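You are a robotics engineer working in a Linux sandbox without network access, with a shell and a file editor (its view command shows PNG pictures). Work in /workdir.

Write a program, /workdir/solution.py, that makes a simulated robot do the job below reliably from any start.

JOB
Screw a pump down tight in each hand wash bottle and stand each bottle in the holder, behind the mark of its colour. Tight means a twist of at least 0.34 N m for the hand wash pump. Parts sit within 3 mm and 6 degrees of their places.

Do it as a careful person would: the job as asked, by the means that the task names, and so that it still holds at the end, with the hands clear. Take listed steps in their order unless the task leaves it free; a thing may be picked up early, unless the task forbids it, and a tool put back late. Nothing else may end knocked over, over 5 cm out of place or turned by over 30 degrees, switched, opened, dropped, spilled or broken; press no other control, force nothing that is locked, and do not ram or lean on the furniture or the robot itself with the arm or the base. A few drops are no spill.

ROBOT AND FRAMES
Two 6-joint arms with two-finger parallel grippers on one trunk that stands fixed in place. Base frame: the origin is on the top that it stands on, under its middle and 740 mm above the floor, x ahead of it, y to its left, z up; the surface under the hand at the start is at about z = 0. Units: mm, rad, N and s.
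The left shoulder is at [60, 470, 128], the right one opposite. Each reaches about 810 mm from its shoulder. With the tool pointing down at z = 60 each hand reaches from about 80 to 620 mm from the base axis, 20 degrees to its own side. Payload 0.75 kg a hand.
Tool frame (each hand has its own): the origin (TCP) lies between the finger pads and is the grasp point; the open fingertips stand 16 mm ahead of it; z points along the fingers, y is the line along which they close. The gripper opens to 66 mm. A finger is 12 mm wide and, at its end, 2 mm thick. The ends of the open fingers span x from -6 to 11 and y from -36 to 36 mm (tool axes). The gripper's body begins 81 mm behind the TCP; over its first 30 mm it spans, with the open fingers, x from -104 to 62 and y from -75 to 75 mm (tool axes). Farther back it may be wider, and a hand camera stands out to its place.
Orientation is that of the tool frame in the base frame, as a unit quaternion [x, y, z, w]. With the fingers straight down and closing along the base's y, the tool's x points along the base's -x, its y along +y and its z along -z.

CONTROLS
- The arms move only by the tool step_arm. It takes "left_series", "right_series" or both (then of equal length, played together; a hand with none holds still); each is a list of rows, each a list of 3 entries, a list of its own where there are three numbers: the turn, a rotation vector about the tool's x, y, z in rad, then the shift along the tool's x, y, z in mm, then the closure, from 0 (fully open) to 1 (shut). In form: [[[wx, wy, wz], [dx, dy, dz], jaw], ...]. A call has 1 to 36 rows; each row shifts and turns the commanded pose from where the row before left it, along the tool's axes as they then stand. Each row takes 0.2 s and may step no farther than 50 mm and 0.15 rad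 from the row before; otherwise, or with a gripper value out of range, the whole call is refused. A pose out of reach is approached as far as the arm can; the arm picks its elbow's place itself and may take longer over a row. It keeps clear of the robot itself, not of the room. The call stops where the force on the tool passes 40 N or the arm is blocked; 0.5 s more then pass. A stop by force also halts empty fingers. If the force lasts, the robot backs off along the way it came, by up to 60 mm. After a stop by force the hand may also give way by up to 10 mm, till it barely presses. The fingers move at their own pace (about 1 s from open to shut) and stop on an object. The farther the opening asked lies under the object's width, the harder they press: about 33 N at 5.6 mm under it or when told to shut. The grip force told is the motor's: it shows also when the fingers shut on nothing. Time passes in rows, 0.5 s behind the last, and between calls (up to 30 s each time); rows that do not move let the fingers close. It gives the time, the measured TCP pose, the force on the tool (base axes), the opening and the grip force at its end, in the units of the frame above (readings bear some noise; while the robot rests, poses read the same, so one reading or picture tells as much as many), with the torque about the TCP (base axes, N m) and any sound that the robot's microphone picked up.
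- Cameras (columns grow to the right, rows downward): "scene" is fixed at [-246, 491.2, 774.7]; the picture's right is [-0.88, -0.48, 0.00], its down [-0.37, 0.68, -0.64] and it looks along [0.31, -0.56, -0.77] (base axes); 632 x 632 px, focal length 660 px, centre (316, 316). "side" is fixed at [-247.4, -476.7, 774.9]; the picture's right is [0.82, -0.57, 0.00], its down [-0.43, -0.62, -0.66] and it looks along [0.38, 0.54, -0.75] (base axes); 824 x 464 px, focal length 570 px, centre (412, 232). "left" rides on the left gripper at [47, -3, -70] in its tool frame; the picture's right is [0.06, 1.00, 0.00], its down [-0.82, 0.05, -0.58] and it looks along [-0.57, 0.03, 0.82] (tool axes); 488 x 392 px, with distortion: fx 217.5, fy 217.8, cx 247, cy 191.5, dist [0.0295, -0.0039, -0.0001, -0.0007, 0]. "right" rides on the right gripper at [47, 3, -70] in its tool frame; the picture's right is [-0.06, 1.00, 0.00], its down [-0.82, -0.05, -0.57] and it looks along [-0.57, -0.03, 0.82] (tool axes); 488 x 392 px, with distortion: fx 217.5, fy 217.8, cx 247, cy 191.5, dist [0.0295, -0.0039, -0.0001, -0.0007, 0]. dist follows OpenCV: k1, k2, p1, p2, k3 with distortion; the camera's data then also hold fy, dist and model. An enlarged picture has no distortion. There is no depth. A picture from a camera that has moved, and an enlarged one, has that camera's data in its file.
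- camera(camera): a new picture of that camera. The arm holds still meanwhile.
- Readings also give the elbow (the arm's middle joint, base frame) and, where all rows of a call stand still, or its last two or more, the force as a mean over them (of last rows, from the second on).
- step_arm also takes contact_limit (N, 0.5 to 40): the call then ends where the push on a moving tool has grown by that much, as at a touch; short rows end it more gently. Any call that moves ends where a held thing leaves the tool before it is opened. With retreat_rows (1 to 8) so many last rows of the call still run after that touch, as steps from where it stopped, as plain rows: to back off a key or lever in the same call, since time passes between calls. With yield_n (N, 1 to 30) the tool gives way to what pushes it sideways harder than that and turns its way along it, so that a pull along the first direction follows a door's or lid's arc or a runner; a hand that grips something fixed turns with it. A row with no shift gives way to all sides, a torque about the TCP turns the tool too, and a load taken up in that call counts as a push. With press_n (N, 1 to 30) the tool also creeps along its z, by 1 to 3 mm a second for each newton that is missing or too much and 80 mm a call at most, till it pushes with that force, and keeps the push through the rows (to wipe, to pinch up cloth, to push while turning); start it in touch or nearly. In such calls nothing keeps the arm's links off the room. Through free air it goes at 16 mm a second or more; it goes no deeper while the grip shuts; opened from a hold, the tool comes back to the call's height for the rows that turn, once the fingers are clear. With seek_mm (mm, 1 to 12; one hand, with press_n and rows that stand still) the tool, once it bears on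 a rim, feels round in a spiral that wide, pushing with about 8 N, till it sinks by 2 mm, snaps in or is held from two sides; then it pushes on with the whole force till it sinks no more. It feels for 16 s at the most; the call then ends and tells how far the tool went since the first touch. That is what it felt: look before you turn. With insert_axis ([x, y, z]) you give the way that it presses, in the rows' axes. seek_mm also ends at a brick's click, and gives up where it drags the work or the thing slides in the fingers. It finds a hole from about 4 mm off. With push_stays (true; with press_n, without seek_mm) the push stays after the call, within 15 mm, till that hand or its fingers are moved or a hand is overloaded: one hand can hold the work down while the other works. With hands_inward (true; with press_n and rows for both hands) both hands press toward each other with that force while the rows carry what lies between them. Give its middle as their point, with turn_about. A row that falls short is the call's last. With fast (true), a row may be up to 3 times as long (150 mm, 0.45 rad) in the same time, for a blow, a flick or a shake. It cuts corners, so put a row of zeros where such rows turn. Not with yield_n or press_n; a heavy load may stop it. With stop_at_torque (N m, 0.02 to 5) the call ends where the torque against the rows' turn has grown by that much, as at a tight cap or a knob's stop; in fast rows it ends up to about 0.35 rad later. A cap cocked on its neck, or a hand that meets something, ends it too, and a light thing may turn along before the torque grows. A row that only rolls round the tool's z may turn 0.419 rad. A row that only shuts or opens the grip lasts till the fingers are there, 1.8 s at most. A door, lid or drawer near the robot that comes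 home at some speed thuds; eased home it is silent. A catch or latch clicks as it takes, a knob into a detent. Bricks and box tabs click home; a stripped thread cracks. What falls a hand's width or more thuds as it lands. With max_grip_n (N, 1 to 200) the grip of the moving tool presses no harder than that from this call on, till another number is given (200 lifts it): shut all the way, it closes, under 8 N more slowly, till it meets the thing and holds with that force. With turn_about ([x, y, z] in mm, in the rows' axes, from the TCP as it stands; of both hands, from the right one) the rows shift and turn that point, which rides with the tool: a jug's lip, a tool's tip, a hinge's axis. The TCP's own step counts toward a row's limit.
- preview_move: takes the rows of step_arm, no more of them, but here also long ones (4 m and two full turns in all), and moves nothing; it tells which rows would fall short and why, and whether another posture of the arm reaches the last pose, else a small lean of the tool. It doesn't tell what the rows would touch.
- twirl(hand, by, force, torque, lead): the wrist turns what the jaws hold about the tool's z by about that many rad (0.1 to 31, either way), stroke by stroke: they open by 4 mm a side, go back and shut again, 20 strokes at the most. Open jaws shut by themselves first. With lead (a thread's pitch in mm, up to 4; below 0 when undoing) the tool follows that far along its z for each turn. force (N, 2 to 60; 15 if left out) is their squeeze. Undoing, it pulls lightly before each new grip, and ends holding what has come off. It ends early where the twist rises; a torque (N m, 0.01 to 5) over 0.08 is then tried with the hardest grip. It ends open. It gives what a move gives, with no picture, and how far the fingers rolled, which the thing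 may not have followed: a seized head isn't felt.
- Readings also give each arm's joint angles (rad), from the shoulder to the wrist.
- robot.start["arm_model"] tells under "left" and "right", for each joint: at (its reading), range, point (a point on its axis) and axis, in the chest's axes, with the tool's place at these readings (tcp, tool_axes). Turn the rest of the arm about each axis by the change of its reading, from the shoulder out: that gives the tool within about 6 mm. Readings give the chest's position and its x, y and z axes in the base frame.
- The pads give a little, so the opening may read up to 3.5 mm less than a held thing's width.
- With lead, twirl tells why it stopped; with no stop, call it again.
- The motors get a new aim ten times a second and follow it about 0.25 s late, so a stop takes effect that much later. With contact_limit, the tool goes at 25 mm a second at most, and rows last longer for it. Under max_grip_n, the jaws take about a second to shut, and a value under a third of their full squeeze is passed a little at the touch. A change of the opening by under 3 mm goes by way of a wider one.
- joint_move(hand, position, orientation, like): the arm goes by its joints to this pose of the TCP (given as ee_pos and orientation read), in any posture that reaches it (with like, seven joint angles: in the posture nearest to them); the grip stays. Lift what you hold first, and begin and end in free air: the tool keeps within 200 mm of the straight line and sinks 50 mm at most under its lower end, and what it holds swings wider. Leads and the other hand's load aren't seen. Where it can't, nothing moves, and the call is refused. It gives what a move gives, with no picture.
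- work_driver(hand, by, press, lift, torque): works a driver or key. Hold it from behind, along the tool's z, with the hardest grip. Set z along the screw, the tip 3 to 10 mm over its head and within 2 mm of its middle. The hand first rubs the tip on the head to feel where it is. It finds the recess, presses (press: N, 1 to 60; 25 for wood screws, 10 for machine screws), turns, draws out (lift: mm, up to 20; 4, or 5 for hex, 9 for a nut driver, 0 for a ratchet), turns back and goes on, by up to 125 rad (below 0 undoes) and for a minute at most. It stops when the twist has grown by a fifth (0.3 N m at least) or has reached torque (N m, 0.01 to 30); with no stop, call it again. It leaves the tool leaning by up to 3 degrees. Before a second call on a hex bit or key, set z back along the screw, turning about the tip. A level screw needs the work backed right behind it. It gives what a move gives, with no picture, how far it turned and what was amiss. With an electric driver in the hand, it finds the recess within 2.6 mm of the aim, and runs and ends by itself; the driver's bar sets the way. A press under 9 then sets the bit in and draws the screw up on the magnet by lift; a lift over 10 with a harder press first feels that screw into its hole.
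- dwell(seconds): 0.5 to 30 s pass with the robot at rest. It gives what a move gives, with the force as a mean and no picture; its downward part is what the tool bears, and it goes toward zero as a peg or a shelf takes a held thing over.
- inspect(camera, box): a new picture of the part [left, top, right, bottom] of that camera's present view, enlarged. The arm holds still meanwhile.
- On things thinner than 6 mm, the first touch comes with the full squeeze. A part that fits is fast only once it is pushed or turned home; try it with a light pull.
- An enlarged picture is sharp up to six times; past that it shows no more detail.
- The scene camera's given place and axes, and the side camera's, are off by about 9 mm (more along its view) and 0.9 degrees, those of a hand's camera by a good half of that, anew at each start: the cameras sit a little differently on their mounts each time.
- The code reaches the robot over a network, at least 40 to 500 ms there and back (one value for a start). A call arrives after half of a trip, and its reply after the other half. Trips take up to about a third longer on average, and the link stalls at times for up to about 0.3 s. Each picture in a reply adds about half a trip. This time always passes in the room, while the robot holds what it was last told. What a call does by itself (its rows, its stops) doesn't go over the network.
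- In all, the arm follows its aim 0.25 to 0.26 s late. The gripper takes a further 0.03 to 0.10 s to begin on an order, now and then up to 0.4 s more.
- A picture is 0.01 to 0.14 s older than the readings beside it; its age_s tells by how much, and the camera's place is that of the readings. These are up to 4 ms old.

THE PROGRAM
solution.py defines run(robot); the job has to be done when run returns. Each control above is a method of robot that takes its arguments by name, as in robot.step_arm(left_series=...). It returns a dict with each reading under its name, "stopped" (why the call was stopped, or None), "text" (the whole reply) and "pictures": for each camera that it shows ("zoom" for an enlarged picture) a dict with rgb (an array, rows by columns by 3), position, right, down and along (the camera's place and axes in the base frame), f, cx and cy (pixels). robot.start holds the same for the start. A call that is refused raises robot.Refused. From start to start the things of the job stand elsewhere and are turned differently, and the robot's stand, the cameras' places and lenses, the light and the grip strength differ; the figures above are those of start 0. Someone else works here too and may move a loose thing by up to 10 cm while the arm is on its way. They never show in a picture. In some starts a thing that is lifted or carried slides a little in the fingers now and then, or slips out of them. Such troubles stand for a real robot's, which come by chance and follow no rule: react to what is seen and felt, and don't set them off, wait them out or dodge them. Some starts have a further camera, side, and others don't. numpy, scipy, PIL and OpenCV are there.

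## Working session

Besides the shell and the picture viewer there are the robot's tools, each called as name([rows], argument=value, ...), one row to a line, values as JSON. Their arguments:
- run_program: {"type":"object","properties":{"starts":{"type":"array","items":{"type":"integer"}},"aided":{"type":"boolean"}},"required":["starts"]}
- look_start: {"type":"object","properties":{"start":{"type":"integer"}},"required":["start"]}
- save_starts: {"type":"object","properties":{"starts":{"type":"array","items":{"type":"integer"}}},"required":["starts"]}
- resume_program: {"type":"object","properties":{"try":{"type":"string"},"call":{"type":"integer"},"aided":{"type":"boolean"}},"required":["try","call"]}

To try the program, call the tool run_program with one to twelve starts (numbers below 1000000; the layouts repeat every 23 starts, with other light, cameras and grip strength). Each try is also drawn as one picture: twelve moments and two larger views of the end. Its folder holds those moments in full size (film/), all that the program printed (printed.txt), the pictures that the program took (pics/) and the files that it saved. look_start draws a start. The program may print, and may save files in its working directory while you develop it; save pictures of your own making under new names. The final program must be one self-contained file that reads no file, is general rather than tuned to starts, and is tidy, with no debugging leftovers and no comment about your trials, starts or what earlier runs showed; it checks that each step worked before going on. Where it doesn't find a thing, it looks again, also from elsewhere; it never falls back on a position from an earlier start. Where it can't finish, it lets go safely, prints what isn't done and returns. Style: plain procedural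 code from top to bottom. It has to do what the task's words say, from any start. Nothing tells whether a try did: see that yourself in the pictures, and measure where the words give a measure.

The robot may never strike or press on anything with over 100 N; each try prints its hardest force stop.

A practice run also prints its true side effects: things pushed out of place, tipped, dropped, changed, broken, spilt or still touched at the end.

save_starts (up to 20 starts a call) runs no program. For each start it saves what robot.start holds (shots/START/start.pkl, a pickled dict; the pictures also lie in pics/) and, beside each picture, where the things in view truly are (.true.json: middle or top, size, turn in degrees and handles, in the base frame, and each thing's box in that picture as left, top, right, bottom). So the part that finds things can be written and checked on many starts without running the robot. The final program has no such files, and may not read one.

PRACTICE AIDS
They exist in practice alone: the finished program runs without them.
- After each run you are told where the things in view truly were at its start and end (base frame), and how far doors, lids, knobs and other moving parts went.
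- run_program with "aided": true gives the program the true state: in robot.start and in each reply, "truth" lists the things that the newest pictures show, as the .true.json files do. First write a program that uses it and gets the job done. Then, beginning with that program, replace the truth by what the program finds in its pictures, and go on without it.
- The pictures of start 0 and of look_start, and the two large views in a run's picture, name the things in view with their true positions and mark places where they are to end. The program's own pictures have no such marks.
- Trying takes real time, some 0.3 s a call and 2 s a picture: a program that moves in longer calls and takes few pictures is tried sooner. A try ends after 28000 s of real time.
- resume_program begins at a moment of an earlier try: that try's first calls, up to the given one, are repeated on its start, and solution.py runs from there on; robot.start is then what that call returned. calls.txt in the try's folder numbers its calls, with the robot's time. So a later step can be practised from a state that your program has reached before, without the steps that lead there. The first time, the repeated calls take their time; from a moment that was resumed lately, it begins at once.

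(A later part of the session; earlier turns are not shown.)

```bash
cd /workdir && cat src/40_room.py
```

```text
# ---------------------------------------------------------------- keeping clear

# Balls (x, y, z, radius) that cover the gripper's body, a bottle and a pump in their own frames.
# A bottle's frame is at its foot. A pump's is amid its collar, z to the head and x along the nozzle.
BALLS = {
    "gripper": [(x, y, -90, 20) for x in (-8, 10) for y in (-58, -29, 0, 29, 58)]
    + [(52, 0, -86, 12), (48, 0, -100, 14), (0, 0, -125, 32), (0, 0, -165, 35), (0, 0, -200, 38),
       (-42, 0, -122, 20), (-80, 10, -122, 27), (-80, -10, -122, 27), (-98, 0, -126, 15)],
    "bottle": [(18 * np.cos(a), 18 * np.sin(a), 12, 12) for a in np.arange(6) * np.pi / 3]
    + [(0, 0, 36, 31), (0, 0, 66, 31), (0, 0, 100, 16)],
    "pump": [(0, 0, 0, 17), (0, 0, 22, 13), (18, 0, 25, 8), (36, 0, 23, 8), (0, 0, -22, 8),
             (0, 0, -38, 5), (1, 0, -53, 4), (2, 0, -68, 4), (3, 0, -83, 4), (4, 0, -97, 4)],
}
FINGER = [(1, 2, 11, 5), (1, 4, 0, 7), (1, 9, -14, 11), (-9, 14, -30, 11), (9, 14, -30, 11),
          (-16, 18, -46, 12), (16, 18, -46, 12), (-21, 20, -61, 12), (21, 20, -61, 12)]
ARM_BALLS = 11
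HOLDER_HALF = np.array([95.0, 50.0, 14.0])
LEAFLET_HALF = np.array([210.0, 97.0, 133.0])
LEAFLET_FACE = unit([0.0, -265.0, 160.0])


def kind(name):
    return name.split()[-1]


def placed(T, name):
    """The balls (x, y, z, radius) of a thing at T; those of a bottle include the pump that is in it."""
    balls = np.array(BALLS[kind(name)], float)
    if name in S["collar"]:
        balls = np.r_[balls, np.add(BALLS["pump"][:4], [0, 0, S["collar"][name], 0])]
    return np.c_[apply(T, balls[:, :3]), balls[:, 3]]


def ball_gap(a, b):
    return (cdist(a[:, :3], b[:, :3]) - a[:, 3:] - b[:, 3]).min()


def where(name):
    """A thing's pose, also while it is carried."""
    for hand in HANDS:
        if name in S[hand]["load"]:
            return tool(hand) @ S[hand]["load"][name]
    return S["things"][name]


def arm_balls(hand, Q, opening=OPEN, loaded=True):
    """Centres (for each row of joint angles) and radii of balls that cover an arm and its load."""
    T, elbow, wrist = chain(hand, Q)
    fingers = [(x, side * (opening / 2 + y), z, r) for x, y, z, r in FINGER for side in (-1, 1)]
    loads = [placed(held, name) for name, held in S[hand]["load"].items() if loaded]
    balls = np.vstack([fingers, BALLS["gripper"], *loads])
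    P = balls[:, :3] @ T[:, :3, :3].transpose(0, 2, 1) + T[:, None, :3, 3]
    upper = SHOULDER[hand] + np.linspace(0.5, 1, 4)[:, None] * (elbow - SHOULDER[hand])[:, None]
    fore = elbow[:, None] + np.linspace(0.1, 0.9, 7)[:, None] * (wrist - elbow)[:, None]
    return np.concatenate([P, upper, fore], 1), np.r_[balls[:, 3], [50] * 4, [36] * 7]


def beyond(D):
    """The distance from a solid, given how far points lie outside each pair of its faces."""
    return np.linalg.norm(np.maximum(D, 0), axis=-1) + np.minimum(D.max(-1), 0)


def room_gap(P, skip=()):
    """Distances of points from the wall, the robot's mast and all behind it, its feet, the holder and the leaflet."""
    foot, mast = np.array([0.0, 0.0, 90.0]), np.array([-160.0, 0.0, 470.0])
    along = np.clip((P - foot) @ mast / (mast @ mast), 0, 1.3)
    gaps = [630 - P[..., 0], 600 - np.abs(P[..., 1]),
            np.linalg.norm(P - foot - along[..., None] * mast, axis=-1) - 26,
            np.where(P[..., 0] < along * mast[0], np.abs(P[..., 1]), np.inf)]
    side = np.abs(P[..., 1]) - SHOULDER["left"][1]
    from_mast, from_shoulder = np.hypot(P[..., 0], P[..., 1]), np.hypot(P[..., 0] - SHOULDER["left"][0], side)
    for out, top in ((from_mast - 48, 100), (from_shoulder - 104, 12), (from_shoulder - 63, 80),
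                     (from_shoulder - 42, 160), (np.maximum(np.abs(side) - 46, P[..., 0]), 54)):
        gaps.append(beyond(np.stack([out, P[..., 2] - top], -1)))
    for name, half in (("holder", HOLDER_HALF), ("leaflet", LEAFLET_HALF)):
        if name in S["things"] and name not in skip:
            L = apply(inv(S["things"][name]), P)
            gap = beyond(np.abs(L - half[2] * UP) - half)
            if name == "leaflet":
                gap = np.maximum(gap, (L + [0, half[1], 0]) @ LEAFLET_FACE)
            gaps.append(gap)
    return np.min(gaps, 0)


def clearance(hand, Q, skip=(), opening=OPEN, other=None):
    """The arm's least distance from anything, for rows of joint angles.

    skip names things, "table" or "arm" (the other one) to leave out; other is where that arm is.
    """
    P, radii = arm_balls(hand, np.nan_to_num(Q), opening)
    gap = room_gap(P, skip)
    q, own = np.nan_to_num(np.atleast_2d(Q)), P[:, :-ARM_BALLS] - SHOULDER[hand]
    upper = (turns(2, SENSE[hand] * q[:, 0]) @ turns(1, q[:, 1]))[:, None, :, 2]
    along = np.clip((own * upper).sum(-1, keepdims=True), 0, UPPER_ARM[2])
    gap[:, :-ARM_BALLS] = np.minimum(gap[:, :-ARM_BALLS], np.linalg.norm(own - along * upper, axis=-1) - 25)
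    if "table" not in skip:
        gap = np.minimum(gap, P[..., 2] - S["floor"])
    carried = [name for h in HANDS for name in S[h]["load"]]
    balls = [placed(T, name) for name, T in S["things"].items()
             if kind(name) in BALLS and name not in skip and name not in carried]
    if "arm" not in skip:
        centres, sizes = arm_balls(OTHER[hand], angles(OTHER[hand]) if other is None else other)
        balls.append(np.c_[centres[0], sizes])
    if balls:
        balls = np.vstack(balls)
        near = (cdist(P.reshape(-1, 3), balls[:, :3]) - balls[:, 3]).min(1)
        gap = np.minimum(gap, near.reshape(gap.shape))
    return (gap - radii).min(1)


def leeway(hand, poses, skip=(), opening=OPEN, other=None):
    """The clearance at tool poses; less where a joint nears its limit, and below 0 out of reach."""
    Q = ik(hand, np.array(poses))
    room = 250 * slack(hand, Q)
    reached = room > 0
    if reached.any():
        room[reached] = np.minimum(room[reached], clearance(hand, Q[reached], skip, opening, other))
    return room


def route(hand, ends, margin, skip=(), joints=np.asarray):
    """Legs of a path that keeps the margin, except near its two ends, as rows of joint angles.

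    The ends are joint angles, or any other numbers that the function joints turns into such.
    Where no such path is found, it settles for a smaller margin.
    """
    for share, tries in ((1.0, 250), (0.75, 400), (0.5, 900)):
        legs = find_route(hand, np.array(ends), share * margin, skip, joints, tries)
        if legs:
            return legs
    raise Trouble(f"the {hand} arm finds no free way")


def find_route(hand, ends, margin, skip, joints, tries):
    """Grows random trees of free legs from both ends till they meet. Returns the way, shortened, or None."""
    random, size = S["random"], ends.shape[1]
    opening = 32.0 if S[hand]["load"] else width(hand)
    at_ends = clearance(hand, joints(ends), skip, opening) - 2

    def between(a, b):
        return np.linspace(a, b, int(np.abs(b - a).max() / 0.035) + 2)

    def free(a, b):
        X = between(a, b)[::-1]
        Q, need = joints(X), np.minimum(margin, (at_ends + 50 * cdist(X, ends, "chebyshev")).min(1))
        return (slack(hand, Q).min() > -0.05 and np.abs(np.diff(Q, axis=0)).max() < 0.4 and
                all((clearance(hand, Q[k::4], skip, opening) >= need[k::4]).all() for k in range(min(4, len(Q)))))

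    def nearest(tree, point):
        return min(tree, key=lambda way: np.abs((way[-1] - point) * [1, 1, 0.7, 0.5, 0.5, 0.3][:size]).sum())

    def shortened(way):
        if len(way) < 2:
            return way
        return way[:1] + shortened(way[next(k for k in range(len(way))[::-1] if k == 1 or free(way[0], way[k])):])

    trees, way = [[[end]] for end in ends], list(ends) if free(*ends) else None
    for k in range(0 if way else tries):
        aim = ends[0] + np.clip(random.uniform(-0.6, 1.6), 0, 1) * (ends[1] - ends[0])
        aim = aim + random.normal(0, random.uniform(0.15, 0.8), size)
        branch = nearest(trees[k % 2], aim)
        tip = branch[-1] + (aim - branch[-1]) * min(random.uniform(0.1, 0.6) / np.abs(aim - branch[-1]).max(), 1)
        if free(branch[-1], tip):
            trees[k % 2].append(branch + [tip])
            other = nearest(trees[1 - k % 2], tip)
            if free(tip, other[-1]):
                way = (branch + [tip] + other[::-1])[::-1 if k % 2 else 1]
                break
    if not way:
        return None
    for _ in range(4):
        way = shortened([point for a, b in zip(way, way[1:]) for point in np.linspace(a, b, 4)[:3]] + way[-1:])[::-1]
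    return [joints(between(a, b)) for a, b in zip(way, way[1:])]


def run_legs(hand, legs, speed):
    """Runs along the legs of a route, at speed mm a row."""
    stopped = follow(hand, np.vstack([paced(hand, leg, speed) for leg in legs] + [legs[-1][-1]]))
    if stopped:
        raise Trouble(f"the {hand} arm was stopped on its way: {stopped}")
    settle(hand, legs[-1][-1], 3.0)


def travel(hand, goal, speed=36, margin=22.0, skip=()):
    """Takes the arm through free air to a row of joint angles."""
    if slack(hand, goal)[0] < -0.04:
        raise Trouble(f"a pose is out of the {hand} arm's reach")
    if np.abs(angles(hand) - goal).max() > 0.02:
        run_legs(hand, route(hand, [angles(hand), goal], margin, skip), speed)
```

```bash
cd /workdir && cat src/50_see.py src/55_find.py
```

```text
# ---------------------------------------------------------------- pictures

def given_eye(data):
    return frame(data["position"], data["along"], data["right"])


def eye(camera):
    """Where a camera truly is now."""
    return tool(camera) @ S[camera]["mount"] if camera in HANDS else S["fixed"][camera]


def pixels(view, P):
    C = apply(inv(view["eye"]), P)
    xy = C[..., :2] / np.maximum(C[..., 2:], 1.0)
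    if "dist" in view:
        r2 = np.minimum((xy ** 2).sum(-1, keepdims=True), 4)
        xy = xy * (1 + view["dist"][0] * r2 + view["dist"][1] * r2 ** 2)
    return xy * [view["f"], view.get("fy", view["f"])] + [view["cx"] - 0.5, view["cy"] - 0.5]


def blank_view(camera, at=None):
    """A view without a picture: the camera as it stands, or with its arm at those joint angles."""
    view = dict(S["lens"][camera], camera=camera, eye=eye(camera))
    mast = [(-160 * t, 0, 90 + 470 * t, 25) for t in np.arange(0, 1.3, 0.05)]
    blockers = [mast, [(0, 0, 30, 50), (0, 0, 70, 50)]]
    for hand in HANDS:
        q = angles(hand) if at is None or hand != camera else at
        P, radii = arm_balls(hand, q, width(hand), loaded=False)
        blockers.append(np.c_[P[0], radii + 1.5][:2 * len(FINGER) if hand == camera else None])
        elbow = chain(hand, q)[1][0]
        blockers.append([(*SHOULDER[hand] + t * (elbow - SHOULDER[hand]), 40) for t in (0, 0.12, 0.25, 0.37)])
        blockers.append([(*SHOULDER[hand][:2], 40, 70)])
        if hand == camera:
            view.update(angles=q - S[hand]["offset"], eye=fk(hand, q) @ S[hand]["mount"])
    view["blockers"] = np.vstack(blockers)
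    return view


def developed(view, data):
    """The view with a picture's lens data and with the cues that the things show in."""
    view = {key: view[key] for key in ("camera", "eye", "angles", "blockers") if key in view}
    view.update({key: data[key] for key in ("rgb", "f", "fy", "cx", "cy", "dist") if key in data})
    r, g, b = cv2.split(cv2.GaussianBlur(data["rgb"].astype(np.float32), (0, 0), 0.8))
    white = 1.7 * np.minimum(np.minimum(r, g), b) - 0.7 * np.maximum(np.maximum(r, g), b)
    view.update(light=(r + g + b) / 3, white=np.maximum(white, 0), blue=(g + b) / 2 - r, purple=(r + b) / 2 - g)
    return view


def picture(camera, points=None):
    """A new view; with points, enlarged to the part that holds them."""
    view = blank_view(camera)
    if points is not None:
        size = np.array(view["rgb"].shape[1::-1])
        uv = np.clip(pixels(view, points), 0, size)
        half = np.clip((uv.max(0) - uv.min(0)) / 2, size.min() / 12, size / 2)
        centre = np.clip((uv.max(0) + uv.min(0)) / 2, half, size - half)
        box = np.r_[centre - half, centre + half].round().astype(int).tolist()
        return developed(view, S["robot"].inspect(camera=camera, box=box)["pictures"]["zoom"])
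    return developed(view, S["robot"].camera(camera=camera)["pictures"][camera])


def visible(view, P, own=()):
    """Which points lie in the picture and are hidden by nothing but the things named in own."""
    uv, size = pixels(view, P), view["rgb"].shape[1::-1]
    seen = (uv > 3).all(1) & (uv < np.subtract(size, 4)).all(1)
    balls = np.vstack([view["blockers"]] + [placed(where(name), name) for name in S["things"]
                                            if kind(name) in BALLS and name not in own])
    origin = view["eye"][:3, 3]
    length = np.linalg.norm(P - origin, axis=1, keepdims=True)
    to_balls = balls[:, :3] - origin
    along = (P - origin) / length @ to_balls.T
    off2 = (to_balls ** 2).sum(1) - along ** 2
    seen &= ~((off2 < balls[:, 3] ** 2) & (along > 0) & (along < length + 2)).any(1)
    return seen & ((P - origin) @ view["eye"][:3, 2] > 10)


def sample(image, uv):
    uv = uv.astype(np.float32)
    return cv2.remap(image, uv[..., 0], uv[..., 1], cv2.INTER_LINEAR, borderMode=cv2.BORDER_REPLICATE)


# ---------------------------------------------------------------- the things' shapes

def rings(*profile):
    """Points on level circles, each given as (radius, z) or (radius, z, x, y)."""
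    a = np.arange(40) * np.pi / 20
    return np.vstack([np.c_[x + r * np.cos(a), y + r * np.sin(a), np.full(40, z)]
                      for r, z, x, y in (np.r_[ring, 0, 0][:4] for ring in profile)])


def pipe(a, b, radius):
    return apply(frame(a, np.subtract(b, a), [0, 1, 0]), rings((radius, 0), (radius, np.linalg.norm(np.subtract(b, a)))))


def oblong(x, y, half_x, half_y, z):
    return np.array([[x + i * half_x, y + j * half_y, z] for i in (-1, 1) for j in (-1, 1)], float)


POCKETS = {"blue": np.array([-47.5, 5.85]), "purple": np.array([47.5, 5.85])}
POCKET_FLOOR, HOLDER_TOP = 7.0, 28.0
PUMP_TOP = [
    rings((16, -8.6), (16, 6.1), (14.8, 7.3)),
    rings((6.8, 21.4), (12, 24.1), (12, 27.5), (11, 28.5)),
    rings((9.6, 7), (9.6, 10.5)),
    rings((7.7, 10), (7.7, 15.3)),
    rings((6.8, 15), (6.8, 24)),
    np.array([[x, side * y, z] for x, y in ((2.4, 9.8), (39.5, 3.3), (42.8, 1.7))
              for side in (-1, 1) for z in (26.1, 28.3)]),
    pipe([6, 0, 23.1], [38.7, 0, 23.1], 2.4),
    pipe([38.2, 0, 23.6], [41.1, 0, 18.8], 2.2),
]
PUMP_TUBE = [
    rings((6.2, -8), (6.2, -29), (3.3, -35.3)),
    rings((3.3, -33), (3.3, -40.4)),
    rings((2.3, -41), (2.3, -61, 0.6, 0)),
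    rings((2.3, -61, 0.6, 0), (2.3, -81, 2, 0)),
    rings((2.3, -81, 2, 0), (2.3, -99.5, 4, 0)),
]
BOTTLE_PARTS = [
    rings((29.3, 30.1), (29.3, 63.4)),
    rings((28.1, 63.4), (28.1, 72), (26.4, 78), (25.5, 84), (22.3, 89), (15.5, 93), (13, 94.9)),
    rings((12.6, 96), (12.6, 111.4)),
]


def shape(name):
    """A thing as groups of convex parts. A group's outline is an edge in its cue, of that sign."""
    if name == "holder":
        groups = [([oblong(0, 0, 94.75, 49.8, 27.5)], "light", 1)]
        for colour, (x, y) in POCKETS.items():
            groups += [([oblong(x, -37, 19.9, 5.4, 28.0)], colour, 1), ([rings((30.4, 26.5, x, y))], "light", -1)]
        return groups
    if name == "leaflet":
        return [([np.r_[oblong(0, -97, 210, 0, 2), oblong(0, 63, 210, 0, 265)]], "white", 1)]
    if kind(name) == "neck":
        return [(BOTTLE_PARTS, name.split()[0], 1), ([rings((10.6, 111.4))], name.split()[0], -1)]
    if kind(name) != "bottle":
        return [(PUMP_TOP if name == "pump top" else PUMP_TOP + PUMP_TUBE, "white", 1)]
    if name in S["collar"]:
        return [(BOTTLE_PARTS[:2], name.split()[0], 1), ([P + S["collar"][name] * UP for P in PUMP_TOP], "white", 1)]
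    return [(BOTTLE_PARTS, name.split()[0], 1)]


def corners(name, T, margin):
    """Points round a thing, that far out from it."""
    P = apply(T, np.vstack([part for parts, _, _ in shape(name) for part in parts]))
    return np.vstack([P + margin * side * axis for axis in np.eye(3) for side in (-1, 1)])


def rim(view, T, P, spacing):
    """Points along a convex part's outline in a view, their normals, and the half-planes round it."""
    uv = pixels(view, apply(T, P))
    a = cv2.convexHull(uv.astype(np.float32), returnPoints=False).ravel()
    b = np.roll(a, -1)
    d, depth = uv[b] - uv[a], apply(inv(view["eye"]) @ T, P[a])[:, 2]
    along = np.r_[0, np.cumsum(np.linalg.norm(d, axis=1) * np.abs(depth) / view["f"] + 1e-6)]
    count = int(np.clip(along[-1] / spacing, 6, 120))
    s = (np.arange(count) + 0.5) * along[-1] / count
    i = np.searchsorted(along, s) - 1
    out = np.c_[d[:, 1], -d[:, 0]] / (np.linalg.norm(d, axis=1, keepdims=True) + 1e-9)
    points = P[a[i]] + (P[b[i]] - P[a[i]]) * ((s - along[i]) / np.diff(along)[i])[:, None]
    return points, out[i], (out, (out * uv[a]).sum(1))


def outline(view, name, T, spacing=2.0):
    """Each group's outline in a view: points, outward normals, cue and sign. Later groups lie in front."""
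    groups, hulls = [], []
    for parts, cue, sign in shape(name)[::-1]:
        points, normals, own = zip(*(rim(view, T, P, spacing) for P in parts))
        owner = len(hulls) + np.repeat(np.arange(len(parts)), [len(P) for P in points])
        points, normals, hulls = np.vstack(points), np.vstack(normals), hulls + list(own)
        beside = pixels(view, apply(T, points)) + 2 * normals
        keep = np.all([(owner == k) | ((beside @ out.T - limit).max(1) > 0)
                       for k, (out, limit) in enumerate(hulls)], 0)
        groups.append((points[keep], normals[keep], cue, sign))
    return groups


def outline_points(view, name, T, spacing=2.0):
    return apply(T, np.vstack([group[0] for group in outline(view, name, T, spacing)]))


def edges(view, name, T, reach, own=()):
    """The edges within reach (mm) of a thing's outline: model points, normals, pixels, weights, scale."""
    found = []
    for X, n, cue, sign in outline(view, name, T):
        seen = visible(view, apply(T, X), (name, *own))
        if not seen.any():
            continue
        X, n = X[seen], n[seen]
        uv = pixels(view, apply(T, X))
        scale = view["f"] / apply(inv(view["eye"]) @ T, X)[:, 2]
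        window = np.maximum(reach * scale, 2.0)
        stride, s = np.maximum(window / 10, 0.5), np.arange(-14, 15)
        profile = sign * sample(view[cue], uv[:, None] + n[:, None] * np.outer(stride, s)[..., None])
        drop = cv2.filter2D(profile, -1, np.array([[1, 1.2, 0.8, 0, -0.8, -1.2, -1]]) / 3)[:, 3:-3]
        a, b, c, s = drop[:, :-2], drop[:, 1:-1], drop[:, 2:], s[4:-4]
        peaks = b * (b >= np.maximum(a, c)) * np.exp(-0.5 * np.outer(stride / window, s) ** 2)
        best = np.arange(len(X)), peaks.argmax(1)
        offset = (s[best[1]] + np.clip(0.5 * (a - c) / np.minimum(a - 2 * b + c, -1e-6), -1, 1)[best]) * stride
        least = 1.0 if cue in COLOURS else 2.0 if sign < 0 else 4.0
        weight = np.clip(peaks[best] / least / 2 - 0.5, 0, 1)
        found.append(np.c_[X, n, uv + n * offset[:, None], weight, scale])
    return np.vstack(found) if found else np.zeros((0, 9))


def fit(view, name, start, spread, reaches, pivot=None, own=()):
    """Turns and shifts a thing in the pivot's frame, by about spread, till its outline lies on edges.

    Returns the pose, the share of the visible outline that was found, the number of points in
    view and the information matrix.
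    """
    if pivot is None:
        pivot = pose(np.eye(3), start[:3, 3])

    def nudged(d):
        return pivot @ twist(d) @ inv(pivot) @ start

    def misses(d):
        return ((pixels(view, apply(nudged(d), E[:, :3])) - E[:, 5:7]) * E[:, 3:5]).sum(1)

    d = np.zeros(6)
    for reach in reaches:
        E = edges(view, name, nudged(d), reach, own)
        if len(E) < 12:
            return start, 0.0, len(E), None
        prior, scale = len(E) / 25 / np.maximum(spread, 1e-6) ** 2, E[:, 8]
        J = np.array([(misses(d + h) - misses(d)) / h.sum() for h in np.diag([1e-4] * 3 + [1e-2] * 3)]).T
        for _ in range(4):
            r = misses(d)
            w = E[:, 7] / (1 + (r / np.maximum(reach * scale / 3, 0.6)) ** 2) / np.maximum(scale / 2, 1) ** 2
            A = J.T @ (J * w[:, None])
            d = d - np.linalg.solve(A + np.diag(prior), J.T @ (w * r) + prior * d)
    near = np.abs(misses(d)) < np.maximum(1.1 * scale, 1.0)
    return nudged(d), (near * E[:, 7]).mean(), len(E), A


def best_fit(view, name, start, spread, pivot=None, own=(), widths=(2, 5, 16)):
    """The best of fits that reach ever farther from the start. A farther one has to be plainly better."""
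    best = None
    for widest in widths:
        reaches = [reach for reach in (16, 12, 9, 7, 5, 3, 2, 1.5, 1.2) if reach <= widest]
        result = fit(view, name, start, np.multiply(spread, max(widest / 6, 1)), reaches, pivot, own)
        if best is None or result[1] > best[1] + 0.1:
            best = result
        if best[1] > 0.9:
            break
    return best


# ---------------------------------------------------------------- finding things

# For each kind of thing: the height of its plan view, the plan's cell, the step in yaw, how far
# (turns, then shifts) it may be from a rough find, and the share of its outline
# that has to show.
SEARCH = {
    "holder": (27.5, 4.0, 0.1, [0.02, 0.02, 0.1, 20, 20, 2], 0.6),
    "leaflet": (8.0, 4.0, 0.05, [0.02, 0.02, 0.1, 25, 25, 3], 0.7),
    "bottle": (60.0, 3.0, 7.0, [0.005, 0.005, 0, 20, 20, 0.7], 0.55),
    "pump": (15.0, 3.0, 0.1, [0.015, 0.015, 0.15, 10, 10, 1.5], 0.55),
}
TABLE = np.array([[-85.0, -560.0], [600.0, 560.0]])


def resting(name):
    """The poses in which a thing rests on the table, but for its place and yaw."""
    if kind(name) != "pump":
        return [np.eye(4)]
    return [frame([0, 0, 15.8], [-1, 0, 0], [0, side * np.cos(0.32), -np.sin(0.32)]) for side in (-1, 1)]


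def pocket(bottle):
    """The pose in which a bottle is to end: in its pocket, with the nozzle as the leaflet shows it."""
    return levelled(S["things"]["holder"]) @ flat(*POCKETS[bottle.split()[0]], 0, POCKET_FLOOR)


def at_rest(name, T):
    """The pose nearest to T in which a thing rests on the table, or a bottle in its pocket."""
    if name in S["tight"] and "holder" in S["things"] and np.linalg.norm((T - pocket(name))[:2, 3]) < 20:
        return moved(levelled(T), POCKET_FLOOR * UP)
    if kind(name) != "pump":
        return levelled(T)
    poses = [flat(T[0, 3], T[1, 3], bearing(-T[:3, 2])) @ rest for rest in resting(name)]
    return max(poses, key=lambda rest: rest[:3, 0] @ T[:3, 0])


def stencil(name, T, cell):
    """Weights that add up to a thing's contrast against its surroundings, as seen from above."""
    if name == "leaflet":
        parts = [oblong(0, -85, 210, 11, 0)]
    else:
        parts = shape(name)[0][0]
    half = int(max(np.linalg.norm(apply(T, P)[:, :2], axis=1).max() for P in parts) / cell) + 8
    inside = np.zeros((2 * half + 1,) * 2, np.uint8)
    for P in parts:
        hull = cv2.convexHull((16 * (apply(T, P)[:, :2] / cell + half)).astype(np.int32))
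        cv2.fillConvexPoly(inside, hull, 1, shift=4)
    away = cv2.distanceTransform(1 - inside, cv2.DIST_L2, 3)
    outside = (away > 1.2) & (away < 6)
    if name == "leaflet":
        x, y = (np.indices(inside.shape)[::-1] - half) * cell
        outside &= x * T[0, 1] + y * T[1, 1] < -78
    return (inside / inside.sum() - outside / outside.sum()).astype(np.float32)


def rough_finds(view, name, near, radius):
    """The poses, best first, at which a plan view of the table looks most like the thing."""
    level, cell, yaw_step = SEARCH[kind(name)][:3]
    rim = radius + (260 if name == "leaflet" else 130)
    low, high = np.maximum(TABLE[0], near - rim), np.minimum(TABLE[1], near + rim)
    x, y = np.meshgrid(*(np.arange(a, b, cell) for a, b in zip(low, high)))
    P = np.dstack([x, y, np.full(x.shape, level)])
    coarse = P[1::4, 1::4]
    seen = visible(view, coarse.reshape(-1, 3), list(S["things"])).reshape(coarse.shape[:2])
    if name != "leaflet" and "leaflet" in S["things"]:
        seen &= ~behind_leaflet(view, coarse)
    seen = cv2.resize(seen.astype(np.uint8), x.shape[::-1], interpolation=cv2.INTER_NEAREST) > 0
    if seen.sum() < 100:
        return []
    uv, cue = pixels(view, P), shape(name)[0][1]
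    plan, light = sample(view[cue], uv), sample(view["light"], uv)
    if cue in COLOURS:
        plan = plan / (light + 15)
        plan = (plan - np.median(plan[seen])) / 0.3
    else:
        plan = np.log((plan + 10) / (np.percentile(plan[seen], 30) + 10)) / (1.5 if cue == "white" else 1.1)
    plan = np.where(seen, np.clip(plan, 0, 1), 0.3).astype(np.float32)
    poses = [flat(0, 0, yaw) @ rest for rest in resting(name) for yaw in np.arange(0, 2 * np.pi, yaw_step)]
    if name == "leaflet":
        poses = [T for T in poses if T[0, 1] > 0.5]
    best, which = np.full(x.shape, -1.0), np.zeros(x.shape, int)
    for k, T in enumerate(poses):
        score = cv2.filter2D(plan, -1, stencil(name, T, cell), borderType=cv2.BORDER_REPLICATE)
        which[score > best] = k
        best = np.maximum(best, score)
    best[np.hypot(x - near[0], y - near[1]) > radius] = -1
    finds, least = [], max(0.2, 0.55 * best.max())
    while len(finds) < 4 and best.max() > least:
        at = np.unravel_index(best.argmax(), best.shape)
        finds.append(moved(poses[which[at]], [x[at], y[at], 0]))
        best[np.hypot(x - x[at], y - y[at]) < 25] = -1
    if name == "holder":
        finds = [T @ flat(0, 0, yaw) for T in finds for yaw in (0, np.pi)]
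    return finds


def behind_leaflet(view, P):
    """Which points the leaflet covers in a view."""
    face = apply(S["things"]["leaflet"], shape("leaflet")[0][0][0])
    hull = cv2.convexHull(pixels(view, face).astype(np.float32))[:, 0]
    sides, to = np.roll(hull, -1, 0) - hull, pixels(view, P)[..., None, :] - hull
    return (sides[:, 0] * to[..., 1] - sides[:, 1] * to[..., 0] > 0).all(-1)


def nozzle_found(view, bottle, T):
    """A bottle's pose, turned to where a view shows its pump's nozzle, if that is plainly elsewhere."""
    poses = [T @ flat(0, 0, turn) for turn in np.arange(0, 2 * np.pi, 0.2)]
    scores = []
    for turned in poses:
        E = edges(view, "pump top", moved(turned, S["collar"][bottle] * UP), 2.5, [bottle])
        scores.append(E[E[:, 0] > 17, 7].sum())
    return poses[np.argmax(scores)] if max(scores) > 1.2 * scores[0] + 3 else T


def match(view, name, T, spread=None, share=None):
    """Fits a thing that should be about at T. Returns what fit does, or None if it is not there."""
    *_, usual, least = SEARCH[kind(name)]
    reaches = (7, 5, 3, 2, 1.5) if kind(name) == "pump" else (16, 11, 7, 4, 2.5, 1.5)
    spread = np.array(usual if spread is None else spread, float)
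    result = fit(view, name, at_rest(name, T), spread, reaches)
    if name in S["collar"]:
        spread[2] = 0.2
        result = fit(view, name, at_rest(name, nozzle_found(view, name, result[0])), spread, reaches[2:])
    twins = [other for other in S["things"] if other != name and kind(other) == kind(name) == "pump"]
    apart = all(ball_gap(placed(result[0], name), placed(where(twin), twin)) > -4 for twin in twins)
    enough = result[2] > 0.45 * len(outline_points(view, name, result[0]))
    return result if result[1] > (share or least) and enough and apart else None


def find(view, name, near=(200.0, 0.0), radius=700.0, spread=None):
    """Looks for a thing on the table in one view. Returns what fit does, or None."""
    best = None
    for T in rough_finds(view, name, np.array(near[:2]), radius):
        result = match(view, name, T, spread)
        if result and (best is None or result[1] * result[2] > 1.05 * best[1] * best[2]):
            best = result
        if best and best[1] > (0.93 if name == "holder" else 0.8):
            break
    return best
```

```bash
cd /workdir && cat src/60_cal.py src/65_look.py src/70_plan.py
```

```text
# ---------------------------------------------------------------- learning where the hands truly are

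# Where each hand's camera is meant to sit in the tool's frame.
MOUNT = {"left": frame([47.25, -2.9, -70.5], [-0.5744, 0.035, 0.8178], [0.0606, 0.9982, 0]),
         "right": frame([47.25, 2.9, -70.5], [-0.5744, -0.035, 0.8178], [-0.0606, 0.9982, 0])}
# How far an arm may be off: its joints' zeros, its camera's mount and its foot.
ARM_SPREAD = np.r_[0.02, 0.012, 0.012, 0.05, 0.015, 0.05, [0.01] * 3, [6.0] * 3, [0.008] * 3, [2.0] * 3]


def set_errors(hand, v):
    foot = flat(*SHOULDER[hand][:2])
    S[hand].update(errors=v.copy(), offset=v[:6].copy(), mount=MOUNT[hand] @ twist(v[6:12]),
                   base=foot @ twist(v[12:]) @ inv(foot))


def sighting(view, T, information, era):
    """The holder as a hand saw it. era counts how often the holder had been moved by then."""
    floor = np.diag([0.001] * 3 + [0.25] * 3) ** 2
    turned = np.kron(np.eye(2), T[:3, :3])
    doubt = 0.15 * turned.T @ np.linalg.inv(information + 1e-3 * np.eye(6)) @ turned + floor
    return dict(hand=view["camera"], angles=view["angles"], seen=inv(view["eye"]) @ T, era=era,
                weights=np.linalg.cholesky(np.linalg.inv(doubt)).T)


def solve_arms(sightings):
    """Finds both arms' errors and the holder's place together. Returns each sighting's misfit."""
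    hands, Q, seen, eras, weights = (np.array([s[key] for s in sightings])
                                     for key in ("hand", "angles", "seen", "era", "weights"))
    spread = np.r_[ARM_SPREAD, ARM_SPREAD, [1, 300, 300] * (eras.max() + 1)]
    holder = levelled(S["things"]["holder"])

    def misses(v):
        eyes = np.zeros_like(seen)
        for hand, errors in zip(HANDS, v[:36].reshape(2, 18)):
            set_errors(hand, errors)
            eyes[hands == hand] = chain(hand, Q[hands == hand] + errors[:6])[0] @ S[hand]["mount"]
        places = np.array([holder @ flat(x, y, yaw) for yaw, x, y in v[36:].reshape(-1, 3)])
        D = np.linalg.inv(eyes @ seen) @ places[eras]
        d = np.c_[Rotation.from_matrix(D[:, :3, :3]).as_rotvec(), D[:, :3, 3]]
        return np.r_[np.einsum("nij,nj->ni", weights, d).ravel(), v / spread]

    v = np.r_[S["left"]["errors"], S["right"]["errors"], np.zeros(len(spread) - 36)]
    for loss, steps in (("linear", 3), ("cauchy", 8)):
        v = least_squares(misses, v, x_scale=spread, loss=loss, f_scale=2.5, max_nfev=steps, method="dogbox").x
    misfit = np.sqrt((misses(v)[:6 * len(sightings)].reshape(-1, 6) ** 2).mean(1))
    S["things"]["holder"] = holder @ flat(v[-2], v[-1], v[-3])
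    return misfit


# ---------------------------------------------------------------- looking about

BOTTLES = ("blue bottle", "purple bottle")


def near_hand(point):
    return "left" if point[1] > 0 else "right"


def park(hand):
    """Takes a hand high up to its own side, its camera toward the middle of the table."""
    side = -SENSE[hand]
    travel(hand, ik(hand, frame([210, side * 380, 340], [0, -side * 0.2, -1], [0, side, 0]))[0])


def viewpoints(hand, target, distances, slopes, margin, count=500):
    """Rows of joint angles from which the hand's camera has the target above its fingers."""
    random, poses = S["random"], []
    for _ in range(count):
        slope, roll = random.uniform(*slopes), random.uniform(-np.pi, np.pi)
        back = np.cos(slope) * heading(random.uniform(-np.pi, np.pi)) + np.sin(slope) * UP
        aim = frame(target + random.uniform(*distances) * back, -back, heading(roll))
        poses.append(aim @ pose(rot([-random.uniform(0.25, 0.45), random.uniform(-0.2, 0.2), 0]), 0))
    Q = ik(hand, np.array(poses) @ inv(S[hand]["mount"]))
    Q = Q[slack(hand, Q) > 0.08]
    return Q[clearance(hand, Q) > margin] if len(Q) else Q


def share_in_view(view, name):
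    return visible(view, outline_points(view, name, S["things"][name], 8), [name]).mean()


def glance(cameras, names):
    """Notes roughly where those of the things are that are still missing."""
    for camera in cameras:
        if all(name in S["things"] for name in names):
            return
        view = picture(camera)
        for name in names:
            found = None if name in S["things"] else find(view, name)
            if found:
                S["things"][name] = found[0]


def sweep(names):
    """Looks for things, from ever new places, till each is roughly found."""
    glance(S["fixed"], names)
    for attempt in range(14):
        missing = [name for name in names if name not in S["things"]]
        if not missing:
            return
        hand = HANDS[attempt % 2]
        if attempt >= 2:
            park(OTHER[hand])
            target = np.array([S["random"].uniform(0, 400), -SENSE[hand] * S["random"].uniform(0, 400), 0])
            Q = viewpoints(hand, target, (400, 480), (1.0, 1.57), 60)
            Q = Q[chain(hand, Q)[0][:, 2, 3] > 320] if len(Q) else Q
            if len(Q):
                travel(hand, Q[np.abs(Q - angles(hand)).sum(1).argmin()])
        glance([hand], names)
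    missing = [name for name in names if name not in S["things"]]
    if missing:
        raise Trouble("not found: " + ", ".join(missing))


def refind(view, name):
    """A thing's pose in a view, where it was or within a hand's span of that; else None."""
    T = S["things"][name]
    found = match(view, name, T)
    if not found or found[1] < 0.8:
        other = find(view, name, T[:2, 3], 150)
        plain = other and other[1] * other[2] > 0.5 * len(outline_points(view, name, other[0]))
        if plain and (not found or other[1] > found[1]):
            found = other
    log("   refind", view["camera"], name, found and (found[0][:3, 3] - T[:3, 3], found[1], found[2]))
    return found and found[0]


def recheck(view, names):
    """Brings the places of things up to date from a hand's view. Returns those that it found."""
    found = {name: refind(view, name) for name in names if name in S["things"] and share_in_view(view, name) > 0.55}
    found = {name: T for name, T in found.items() if T is not None}
    S["things"].update(found)
    return set(found)


def examine(name):
    """Takes a hand's camera to where it sees a thing well, and notes the thing's place."""
    tried = []
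    for _ in range(6):
        sweep([name])
        T = S["things"][name]
        hand = near_hand(T[:3, 3])
        park(OTHER[hand])
        target = corners(name, T, 0).mean(0)
        distances = (430, 560) if name == "leaflet" else (230, 330)
        Q = viewpoints(hand, target, distances, (0.5 if name == "leaflet" else 0.8, 1.3), 45)
        Q = [q for q in Q if all(np.abs(q - old).max() > 0.6 for old in tried)]
        Q = sorted(Q, key=lambda q: np.abs(q - angles(hand)).sum())[:40]
        if Q:
            tried.append(max(Q, key=lambda q: min(share_in_view(blank_view(hand, q), name), 0.95)))
            travel(hand, tried[-1])
            if recheck(picture(hand), [name]):
                return
        del S["things"][name]
    raise Trouble(f"the {name} was not found")


def survey():
    """Makes sure of the place of every thing."""
    names, sure = ["leaflet", "holder", *BOTTLES, *S["pumps"]], set()
    for hand in HANDS:
        park(hand)
    S["floor"] = 120.0
    sweep(names)
    for hand in HANDS:
        sure |= recheck(picture(hand), [name for name in names if name not in sure or
                                        near_hand(S["things"][name][:3, 3]) == hand])
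    for name in names:
        if name not in sure:
            examine(name)
    for hand in HANDS:
        park(hand)
    S["floor"] = 0.0


def align(camera):
    """Corrects a fixed camera's pose, so that it shows the things where the hands' cameras do."""
    view, points, seen = picture(camera), [], []
    for name, T in S["things"].items():
        found = find(view, name, T[:2, 3], 70)
        if found:
            X = apply(inv(found[0]), outline_points(view, name, found[0], 12))
            X = X * [0, 0, 1] if kind(name) in ("pump", "bottle") else X
            points.append(apply(T, X))
            seen.append(pixels(view, apply(found[0], X)))

    def misses(d):
        uv = pixels(dict(view, eye=view["eye"] @ twist(d)), np.vstack(points))
        return np.r_[(uv - np.vstack(seen)).ravel(), d / [0.005, 0.005, 0.005, 3, 3, 5]]

    if len(points) >= 3:
        S["fixed"][camera] = view["eye"] @ twist(least_squares(misses, np.zeros(6), loss="soft_l1").x)
        S["aligned"].append(camera)


def watch():
    """Looks, without moving, whether someone has shifted a thing, and notes its new place."""
    left = [name for name in S["things"] if not any(name in S[hand]["load"] or name == S[hand]["steadies"]
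                                                    for hand in HANDS)]
    for camera in [*HANDS, *S["aligned"]]:
        names = [name for name in left if share_in_view(blank_view(camera), name) > 0.7]
        view = picture(camera) if names else None
        for name in names:
            T = refind(view, name)
            if T is not None:
                left.remove(name)
                if np.linalg.norm((T - where(name))[:2, 3]) > (35 if name == "leaflet" else 14):
                    log("MOVED", name, T[:3, 3])
                    S["things"][name] = T


def calibrate():
    """Shows the holder to both hands in many postures, and learns from that how the arms are off."""
    sightings, good, era = [], {hand: [] for hand in HANDS}, 0
    for turn in range(10):
        hand = HANDS[turn % 2]
        if min(len(seen) for seen in good.values()) >= 9:
            return
        park(OTHER[hand])
        distances, margin = ((260, 360), 60) if len(good[hand]) < 3 else ((190, 320), 35)
        Q = viewpoints(hand, S["things"]["holder"][:3, 3], distances, (0.75, 1.57), margin)[:60]
        Q = [q for q in Q if share_in_view(blank_view(hand, q), "holder") > 0.9]
        chosen = []
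        while len(chosen) < min(5, len(Q)):
            chosen.append(Q[cdist(Q, good[hand] + chosen + [angles(hand)]).min(1).argmax()])
        while chosen:
            travel(hand, chosen.pop(cdist(chosen, [angles(hand)]).argmin()), margin=margin)
            view, holder = picture(hand), S["things"]["holder"]
            loose = [0.1] * 3 + [30] * 3
            found = match(view, "holder", holder, loose)
            if not found or found[1] < 0.9:
                found = find(view, "holder", holder[:2, 3], 170, loose)
            if not found:
                continue
            if np.linalg.norm(found[0][:2, 3] - holder[:2, 3]) > (70, 40, 25, 15, 10)[min(len(good[hand]), 4)]:
                era += 1
            sightings.append(sighting(view, found[0], found[3], era))
            misfit = solve_arms(sightings)
            good = {h: [s["angles"] for s, m in zip(sightings, misfit) if s["hand"] == h and m < 3] for h in HANDS}
            log("cal", hand, era, found[1], found[0][:3, 3] - holder[:3, 3], misfit.max())
    raise Trouble("the arms could not be measured against the holder")


# ---------------------------------------------------------------- choosing grips and places

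# How the steadying hand leans and how high it grips; how high the TCP is on a bottle's neck.
SIDE_LEAN, SIDE_HEIGHT, NECK_GRIP = 0.235, 52.0, 115.0
# How high a collar's middle is as the tube clears the neck, as it meets the rim and as it rests on the thread.
ABOVE_NECK, ON_RIM, ON_NECK = 230.0, 119.7, 112.5
# The fingers' opening round a collar or a neck.
AJAR = 45.0
CIRCLE = np.arange(-12, 12) * np.pi / 12
PLACES = np.array([[x, y, 0.0] for x in range(-20, 330, 15) for y in range(-360, 361, 15)])


def backed(T, distance):
    return moved(T, -distance * T[:3, 2])


def side_grip(place, azimuth):
    ahead = np.cos(SIDE_LEAN) * heading(azimuth) - np.sin(SIDE_LEAN) * UP
    return frame(place + SIDE_HEIGHT * UP, ahead, -UP)


def top_grip(point, azimuth, tilt=0.0):
    """A pose that points down, with its x toward the azimuth, and leans that way by tilt."""
    return frame(point, -UP, heading(azimuth)) @ pose(rot([0, -tilt, 0]), 0)


def lying_grip(T, tilt, turn=0.0):
    """A pose on the collar of a pump that lies at T."""
    return backed(top_grip(T[:3, 3], bearing(T[:3, 2]) + turn, tilt), 6)


def standing_grip(bottle, T, turn, tilt=0.0):
    """A pose on the collar of the pump in a bottle at T, with the nozzle between the fingers."""
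    return backed(top_grip(T[:3, 3] + S["collar"][bottle] * UP, bearing(T[:3, 0]) + turn, tilt), 7)


def grip_leeway(hand, grips, skip, opening=AJAR, other=None, backs=(0, 35, 70)):
    """The least leeway along the straight way in to each of some grips."""
    poses = [backed(T, back) for T in grips for back in backs]
    room = leeway(hand, poses, skip, opening, other).reshape(len(grips), -1).min(1)
    jumps = np.abs(np.diff(ik(hand, np.array(poses)).reshape(len(grips), -1, 6), axis=1)).max((1, 2))
    return np.where(jumps < 0.7, room, np.minimum(room, -1.0))


def fitting_grip(hand, pump, skip=(), other=None):
    """The best grip for taking a lying pump to a bottle, in the pump's frame, and its leeway."""
    T = S["things"][pump]
    grips = [lying_grip(T, tilt) for tilt in (0.58, 0.5, 0.42)]
    room = grip_leeway(hand, grips, (pump, "table", *skip), other=other, backs=(0, 35, 70, 105))
    best = (np.minimum(room, 18) - 2 * np.arange(len(grips))).argmax()
    return inv(T) @ grips[best], room[best]


def insertion_leeway(hand, place, grip, skip, other=None):
    """The leeway for lowering a pump into a bottle and drawing the hand back, for each yaw in CIRCLE."""
    down, up = ([flat(*place[:2], yaw, z) @ grip for yaw in CIRCLE] for z in (ON_NECK, ABOVE_NECK))
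    swing = np.abs(ik(hand, np.array(down)) - ik(hand, np.array(up))).max(1)
    room = np.minimum(grip_leeway(hand, down, skip, other=other, backs=(0, 45)), leeway(hand, up, skip, AJAR, other))
    return np.where(swing < 0.9, room, -1.0)


def screwing_room(hand, place, skip):
    """The least clearance of a hand that rolls all round on a collar at place."""
    Q = ik(hand, top_grip(place + ON_NECK * UP, 0.0)).repeat(len(CIRCLE), 0)
    Q[:, 5] = CIRCLE
    return clearance(hand, Q, skip, AJAR).min()


def spot_gaps(name, poses):
    """How far a thing would be from the table's edge and all else, at each of some poses."""
    balls, poses = placed(np.eye(4), name), np.array(poses)
    P = balls[:, :3] @ poses[:, :3, :3].transpose(0, 2, 1) + poses[:, None, :3, 3]
    others = np.vstack([placed(T, other) for other, T in S["things"].items() if kind(other) in BALLS and other != name])
    near = (cdist(P.reshape(-1, 3), others[:, :3]) - others[:, 3]).min(1).reshape(P.shape[:2])
    return (np.minimum(np.minimum(near, P[..., 0] - TABLE[0, 0]), room_gap(P)) - balls[:, 3]).min(1)


@contextmanager
def supposing(poses):
    """For a while, takes things to be at other poses, or away where the pose is None."""
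    real = S["things"]
    S["things"] = {name: T for name, T in {**real, **poses}.items() if T is not None}
    try:
        yield
    finally:
        S["things"] = real


def workable(bottle, pump, top, place, azimuth, margin=12):
    """Whether one hand can steady a bottle at a place while the other, top, fetches the pump and screws it in."""
    side, hold, skip = OTHER[top], side_grip(place, azimuth), (bottle, "table", "arm")
    if grip_leeway(side, [hold], skip, OPEN)[0] < 9 or screwing_room(top, place, skip) < 12:
        return False
    if not pump:
        return True
    T, other = S["things"][pump], ik(side, hold)
    with supposing({bottle: flat(*place[:2])}):
        grip, free = fitting_grip(top, pump, other=other)
    lifted = np.vstack([placed(moved(T, -back * (T @ grip)[:3, 2]), pump) for back in (0, 40, 80)])
    centres, radii = arm_balls(side, other)
    free = min(free, ball_gap(lifted, np.c_[centres[0], radii]) - 5)
    return free > margin and insertion_leeway(top, place, grip, (bottle, pump), other).max() > margin


def stations(bottle, pump, top):
    """Yields (place, azimuth of the steadying hand) for work on a bottle, best first. pump may be None."""
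    side, skip = OTHER[top], (bottle, "table", "arm")
    places = np.r_[[S["things"][bottle][:3, 3] * [1, 1, 0]], PLACES]
    gaps = spot_gaps(bottle, [flat(*place[:2]) for place in places])
    apart = cdist(places, places)
    way = dijkstra(apart * (apart < 35) * (gaps > 11), indices=0).clip(0, 1000)
    near = (gaps > 14) & (np.linalg.norm((places - SHOULDER[top])[:, :2], axis=1) < 500) & (way < (400 if pump else 2000))
    tries = [(k, bearing(places[k] - SHOULDER[side]) + turn) for k in np.flatnonzero(near)
             for turn in np.arange(-1.2, 1.21, 0.12)]
    room = leeway(side, [side_grip(places[k], azimuth) for k, azimuth in tries], skip) if tries else []
    merit = [min(free, gaps[k], 22) - 0.02 * way[k] + 8 * (k == 0) + 0.08 * min(places[k, 0], 40)
             + S["random"].uniform(0, 4 * S["setbacks"]) for free, (k, _) in zip(room, tries)]
    for i in [i for i in np.argsort(merit)[::-1] if room[i] > 9][:300]:
        place, azimuth = places[tries[i][0]], tries[i][1]
        if workable(bottle, pump, top, place, azimuth):
            yield place, azimuth


def pump_spots(pump, hand):
    """Poses to which a lying pump may be shifted for the hand to take it well, best first."""
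    T = at_rest(pump, S["things"][pump])
    centred = moved(T, -T[:3, 3] * [1, 1, 0])
    spots = [(flat(x, y, turn) @ centred, turn) for x, y, _ in PLACES[::3] for turn in CIRCLE[::2]
             if np.hypot(x - T[0, 3], y - T[1, 3]) < 330 and near_hand([x, y]) == hand]
    gaps = spot_gaps(pump, [spot for spot, _ in spots])
    spots = [(*spots[k], gaps[k]) for k in np.flatnonzero(gaps > 15)]
    room = grip_leeway(hand, [lying_grip(spot, 0.58) for spot, _, _ in spots], (pump, "table", "arm"))
    merit = [min(gap, 50) + min(free, 40) + 0.05 * spot[0, 3] - 0.1 * np.linalg.norm((spot - T)[:3, 3])
             - 4 * abs(turn) + S["random"].uniform(0, 10) for (spot, turn, gap), free in zip(spots, room)]
    return [spots[i][0] for i in np.argsort(merit)[::-1] if room[i] > 18]


def clearing_spots(bottle, pump, top):
    """Poses to which a pump may be shifted so that there is a good station for the bottle."""
    with supposing({pump: None}):
        free = list(islice(stations(bottle, None, top), 120))
    spots, good = pump_spots(pump, top)[:600], []

    def suits(spot, place, azimuth):
        with supposing({pump: spot}):
            return spot_gaps(bottle, [flat(*place[:2])])[0] > 25 and workable(bottle, pump, top, place, azimuth, 15)

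    for place, azimuth in free[::len(free) // 12 + 1]:
        good += islice((spot for spot in spots if suits(spot, place, azimuth)), 30)
        if len(good) > 8:
            break
    return good or list(S["random"].permutation(spots)[:60])


def carrying_grips(name):
    """The poses in which a hand may take a thing from above, each with a penalty."""
    T = S["things"][name]
    if kind(name) == "pump":
        return [(lying_grip(T, tilt, turn), 10 * abs(tilt) + turn) for turn in (0, np.pi)
                for tilt in np.arange(-0.6, 0.61, 0.15)]
    if name in S["collar"]:
        return [(standing_grip(name, T, turn, tilt), 25 * abs(tilt)) for turn in (0, np.pi)
                for tilt in np.arange(-0.45, 0.46, 0.15)]
    return [(top_grip(T[:3, 3] + NECK_GRIP * UP, azimuth, tilt), 40 * abs(tilt))
            for azimuth in CIRCLE for tilt in (-0.2, 0, 0.2)]


def level_route(hand, grip, start, goal, height):
    """Legs of a way that takes a held thing, level and that high, from above one pose to above another."""
    held = moved(start, -start[:3, 3] * [1, 1, 0]) @ grip

    def joints(X):
        return ik(hand, np.array([flat(300 * x, 300 * y, turn, height) @ held for x, y, turn in X]))

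    ends = np.array([[*start[:2, 3] / 300, 0], [*goal[:2, 3] / 300, bearing((goal @ inv(start))[:3, 0])]])
    if np.nanmax(np.abs(np.diff(joints(np.linspace(*ends, 40))[:, 5])), initial=0) > np.pi:
        ends[1, 2] -= 2 * np.pi * np.sign(ends[1, 2])
    return route(hand, ends, 9, ("table", "arm"), joints)


def plan_carry(name, goals, height):
    """A hand, its grip in the thing's frame and one of the goals that it can carry it to; or None."""
    T, skip = at_rest(name, S["things"][name]), (name, "table", "arm")
    grips, choices = carrying_grips(name), []
    for hand in HANDS if goals else ():
        for (grip, penalty), free in zip(grips, grip_leeway(hand, [grip for grip, _ in grips], skip)):
            if free < 0:
                continue
            ends = np.array(goals) @ inv(T) @ grip
            swings = np.abs(ik(hand, ends) - ik(hand, grip)).sum(1)
            for k, (room, swing) in enumerate(zip(grip_leeway(hand, ends, skip), swings)):
                if room > 6:
                    merit = min(free, 25) + min(room, 25) - penalty - 2 * swing - 10 * k / len(goals)
                    choices.append((merit, hand, inv(T) @ grip, goals[k]))
    for _, hand, grip, goal in sorted(choices, key=lambda choice: -choice[0])[:8]:
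        S[hand]["load"] = {name: inv(grip)}
        try:
            level_route(hand, grip, T, goal, height)
            return hand, grip, goal
        except Trouble:
            continue
        finally:
            S[hand]["load"] = {}
    return None


def plan_stopover(bottle, goals, height):
    """A plan that takes a bottle to a free spot from which it can be carried on to a goal; or None."""
    here, end = S["things"][bottle], goals[0]
    spots = [flat(x, y, bearing(end[:3, 0])) for x, y, _ in PLACES[::2] if np.hypot(*(here[:2, 3] - [x, y])) > 25]
    spots = [spot for spot, gap in zip(spots, spot_gaps(bottle, spots)) if gap > 15]
    spots.sort(key=lambda spot: abs(spot[1, 3]) + 0.3 * np.linalg.norm((spot - end)[:2, 3]) + S["random"].uniform(0, 120))
    for spot in spots[:12]:
        with supposing({bottle: spot}):
            onward = plan_carry(bottle, goals, height)
        plan = onward and plan_carry(bottle, [spot], height)
        if plan:
            return plan
    return None
```

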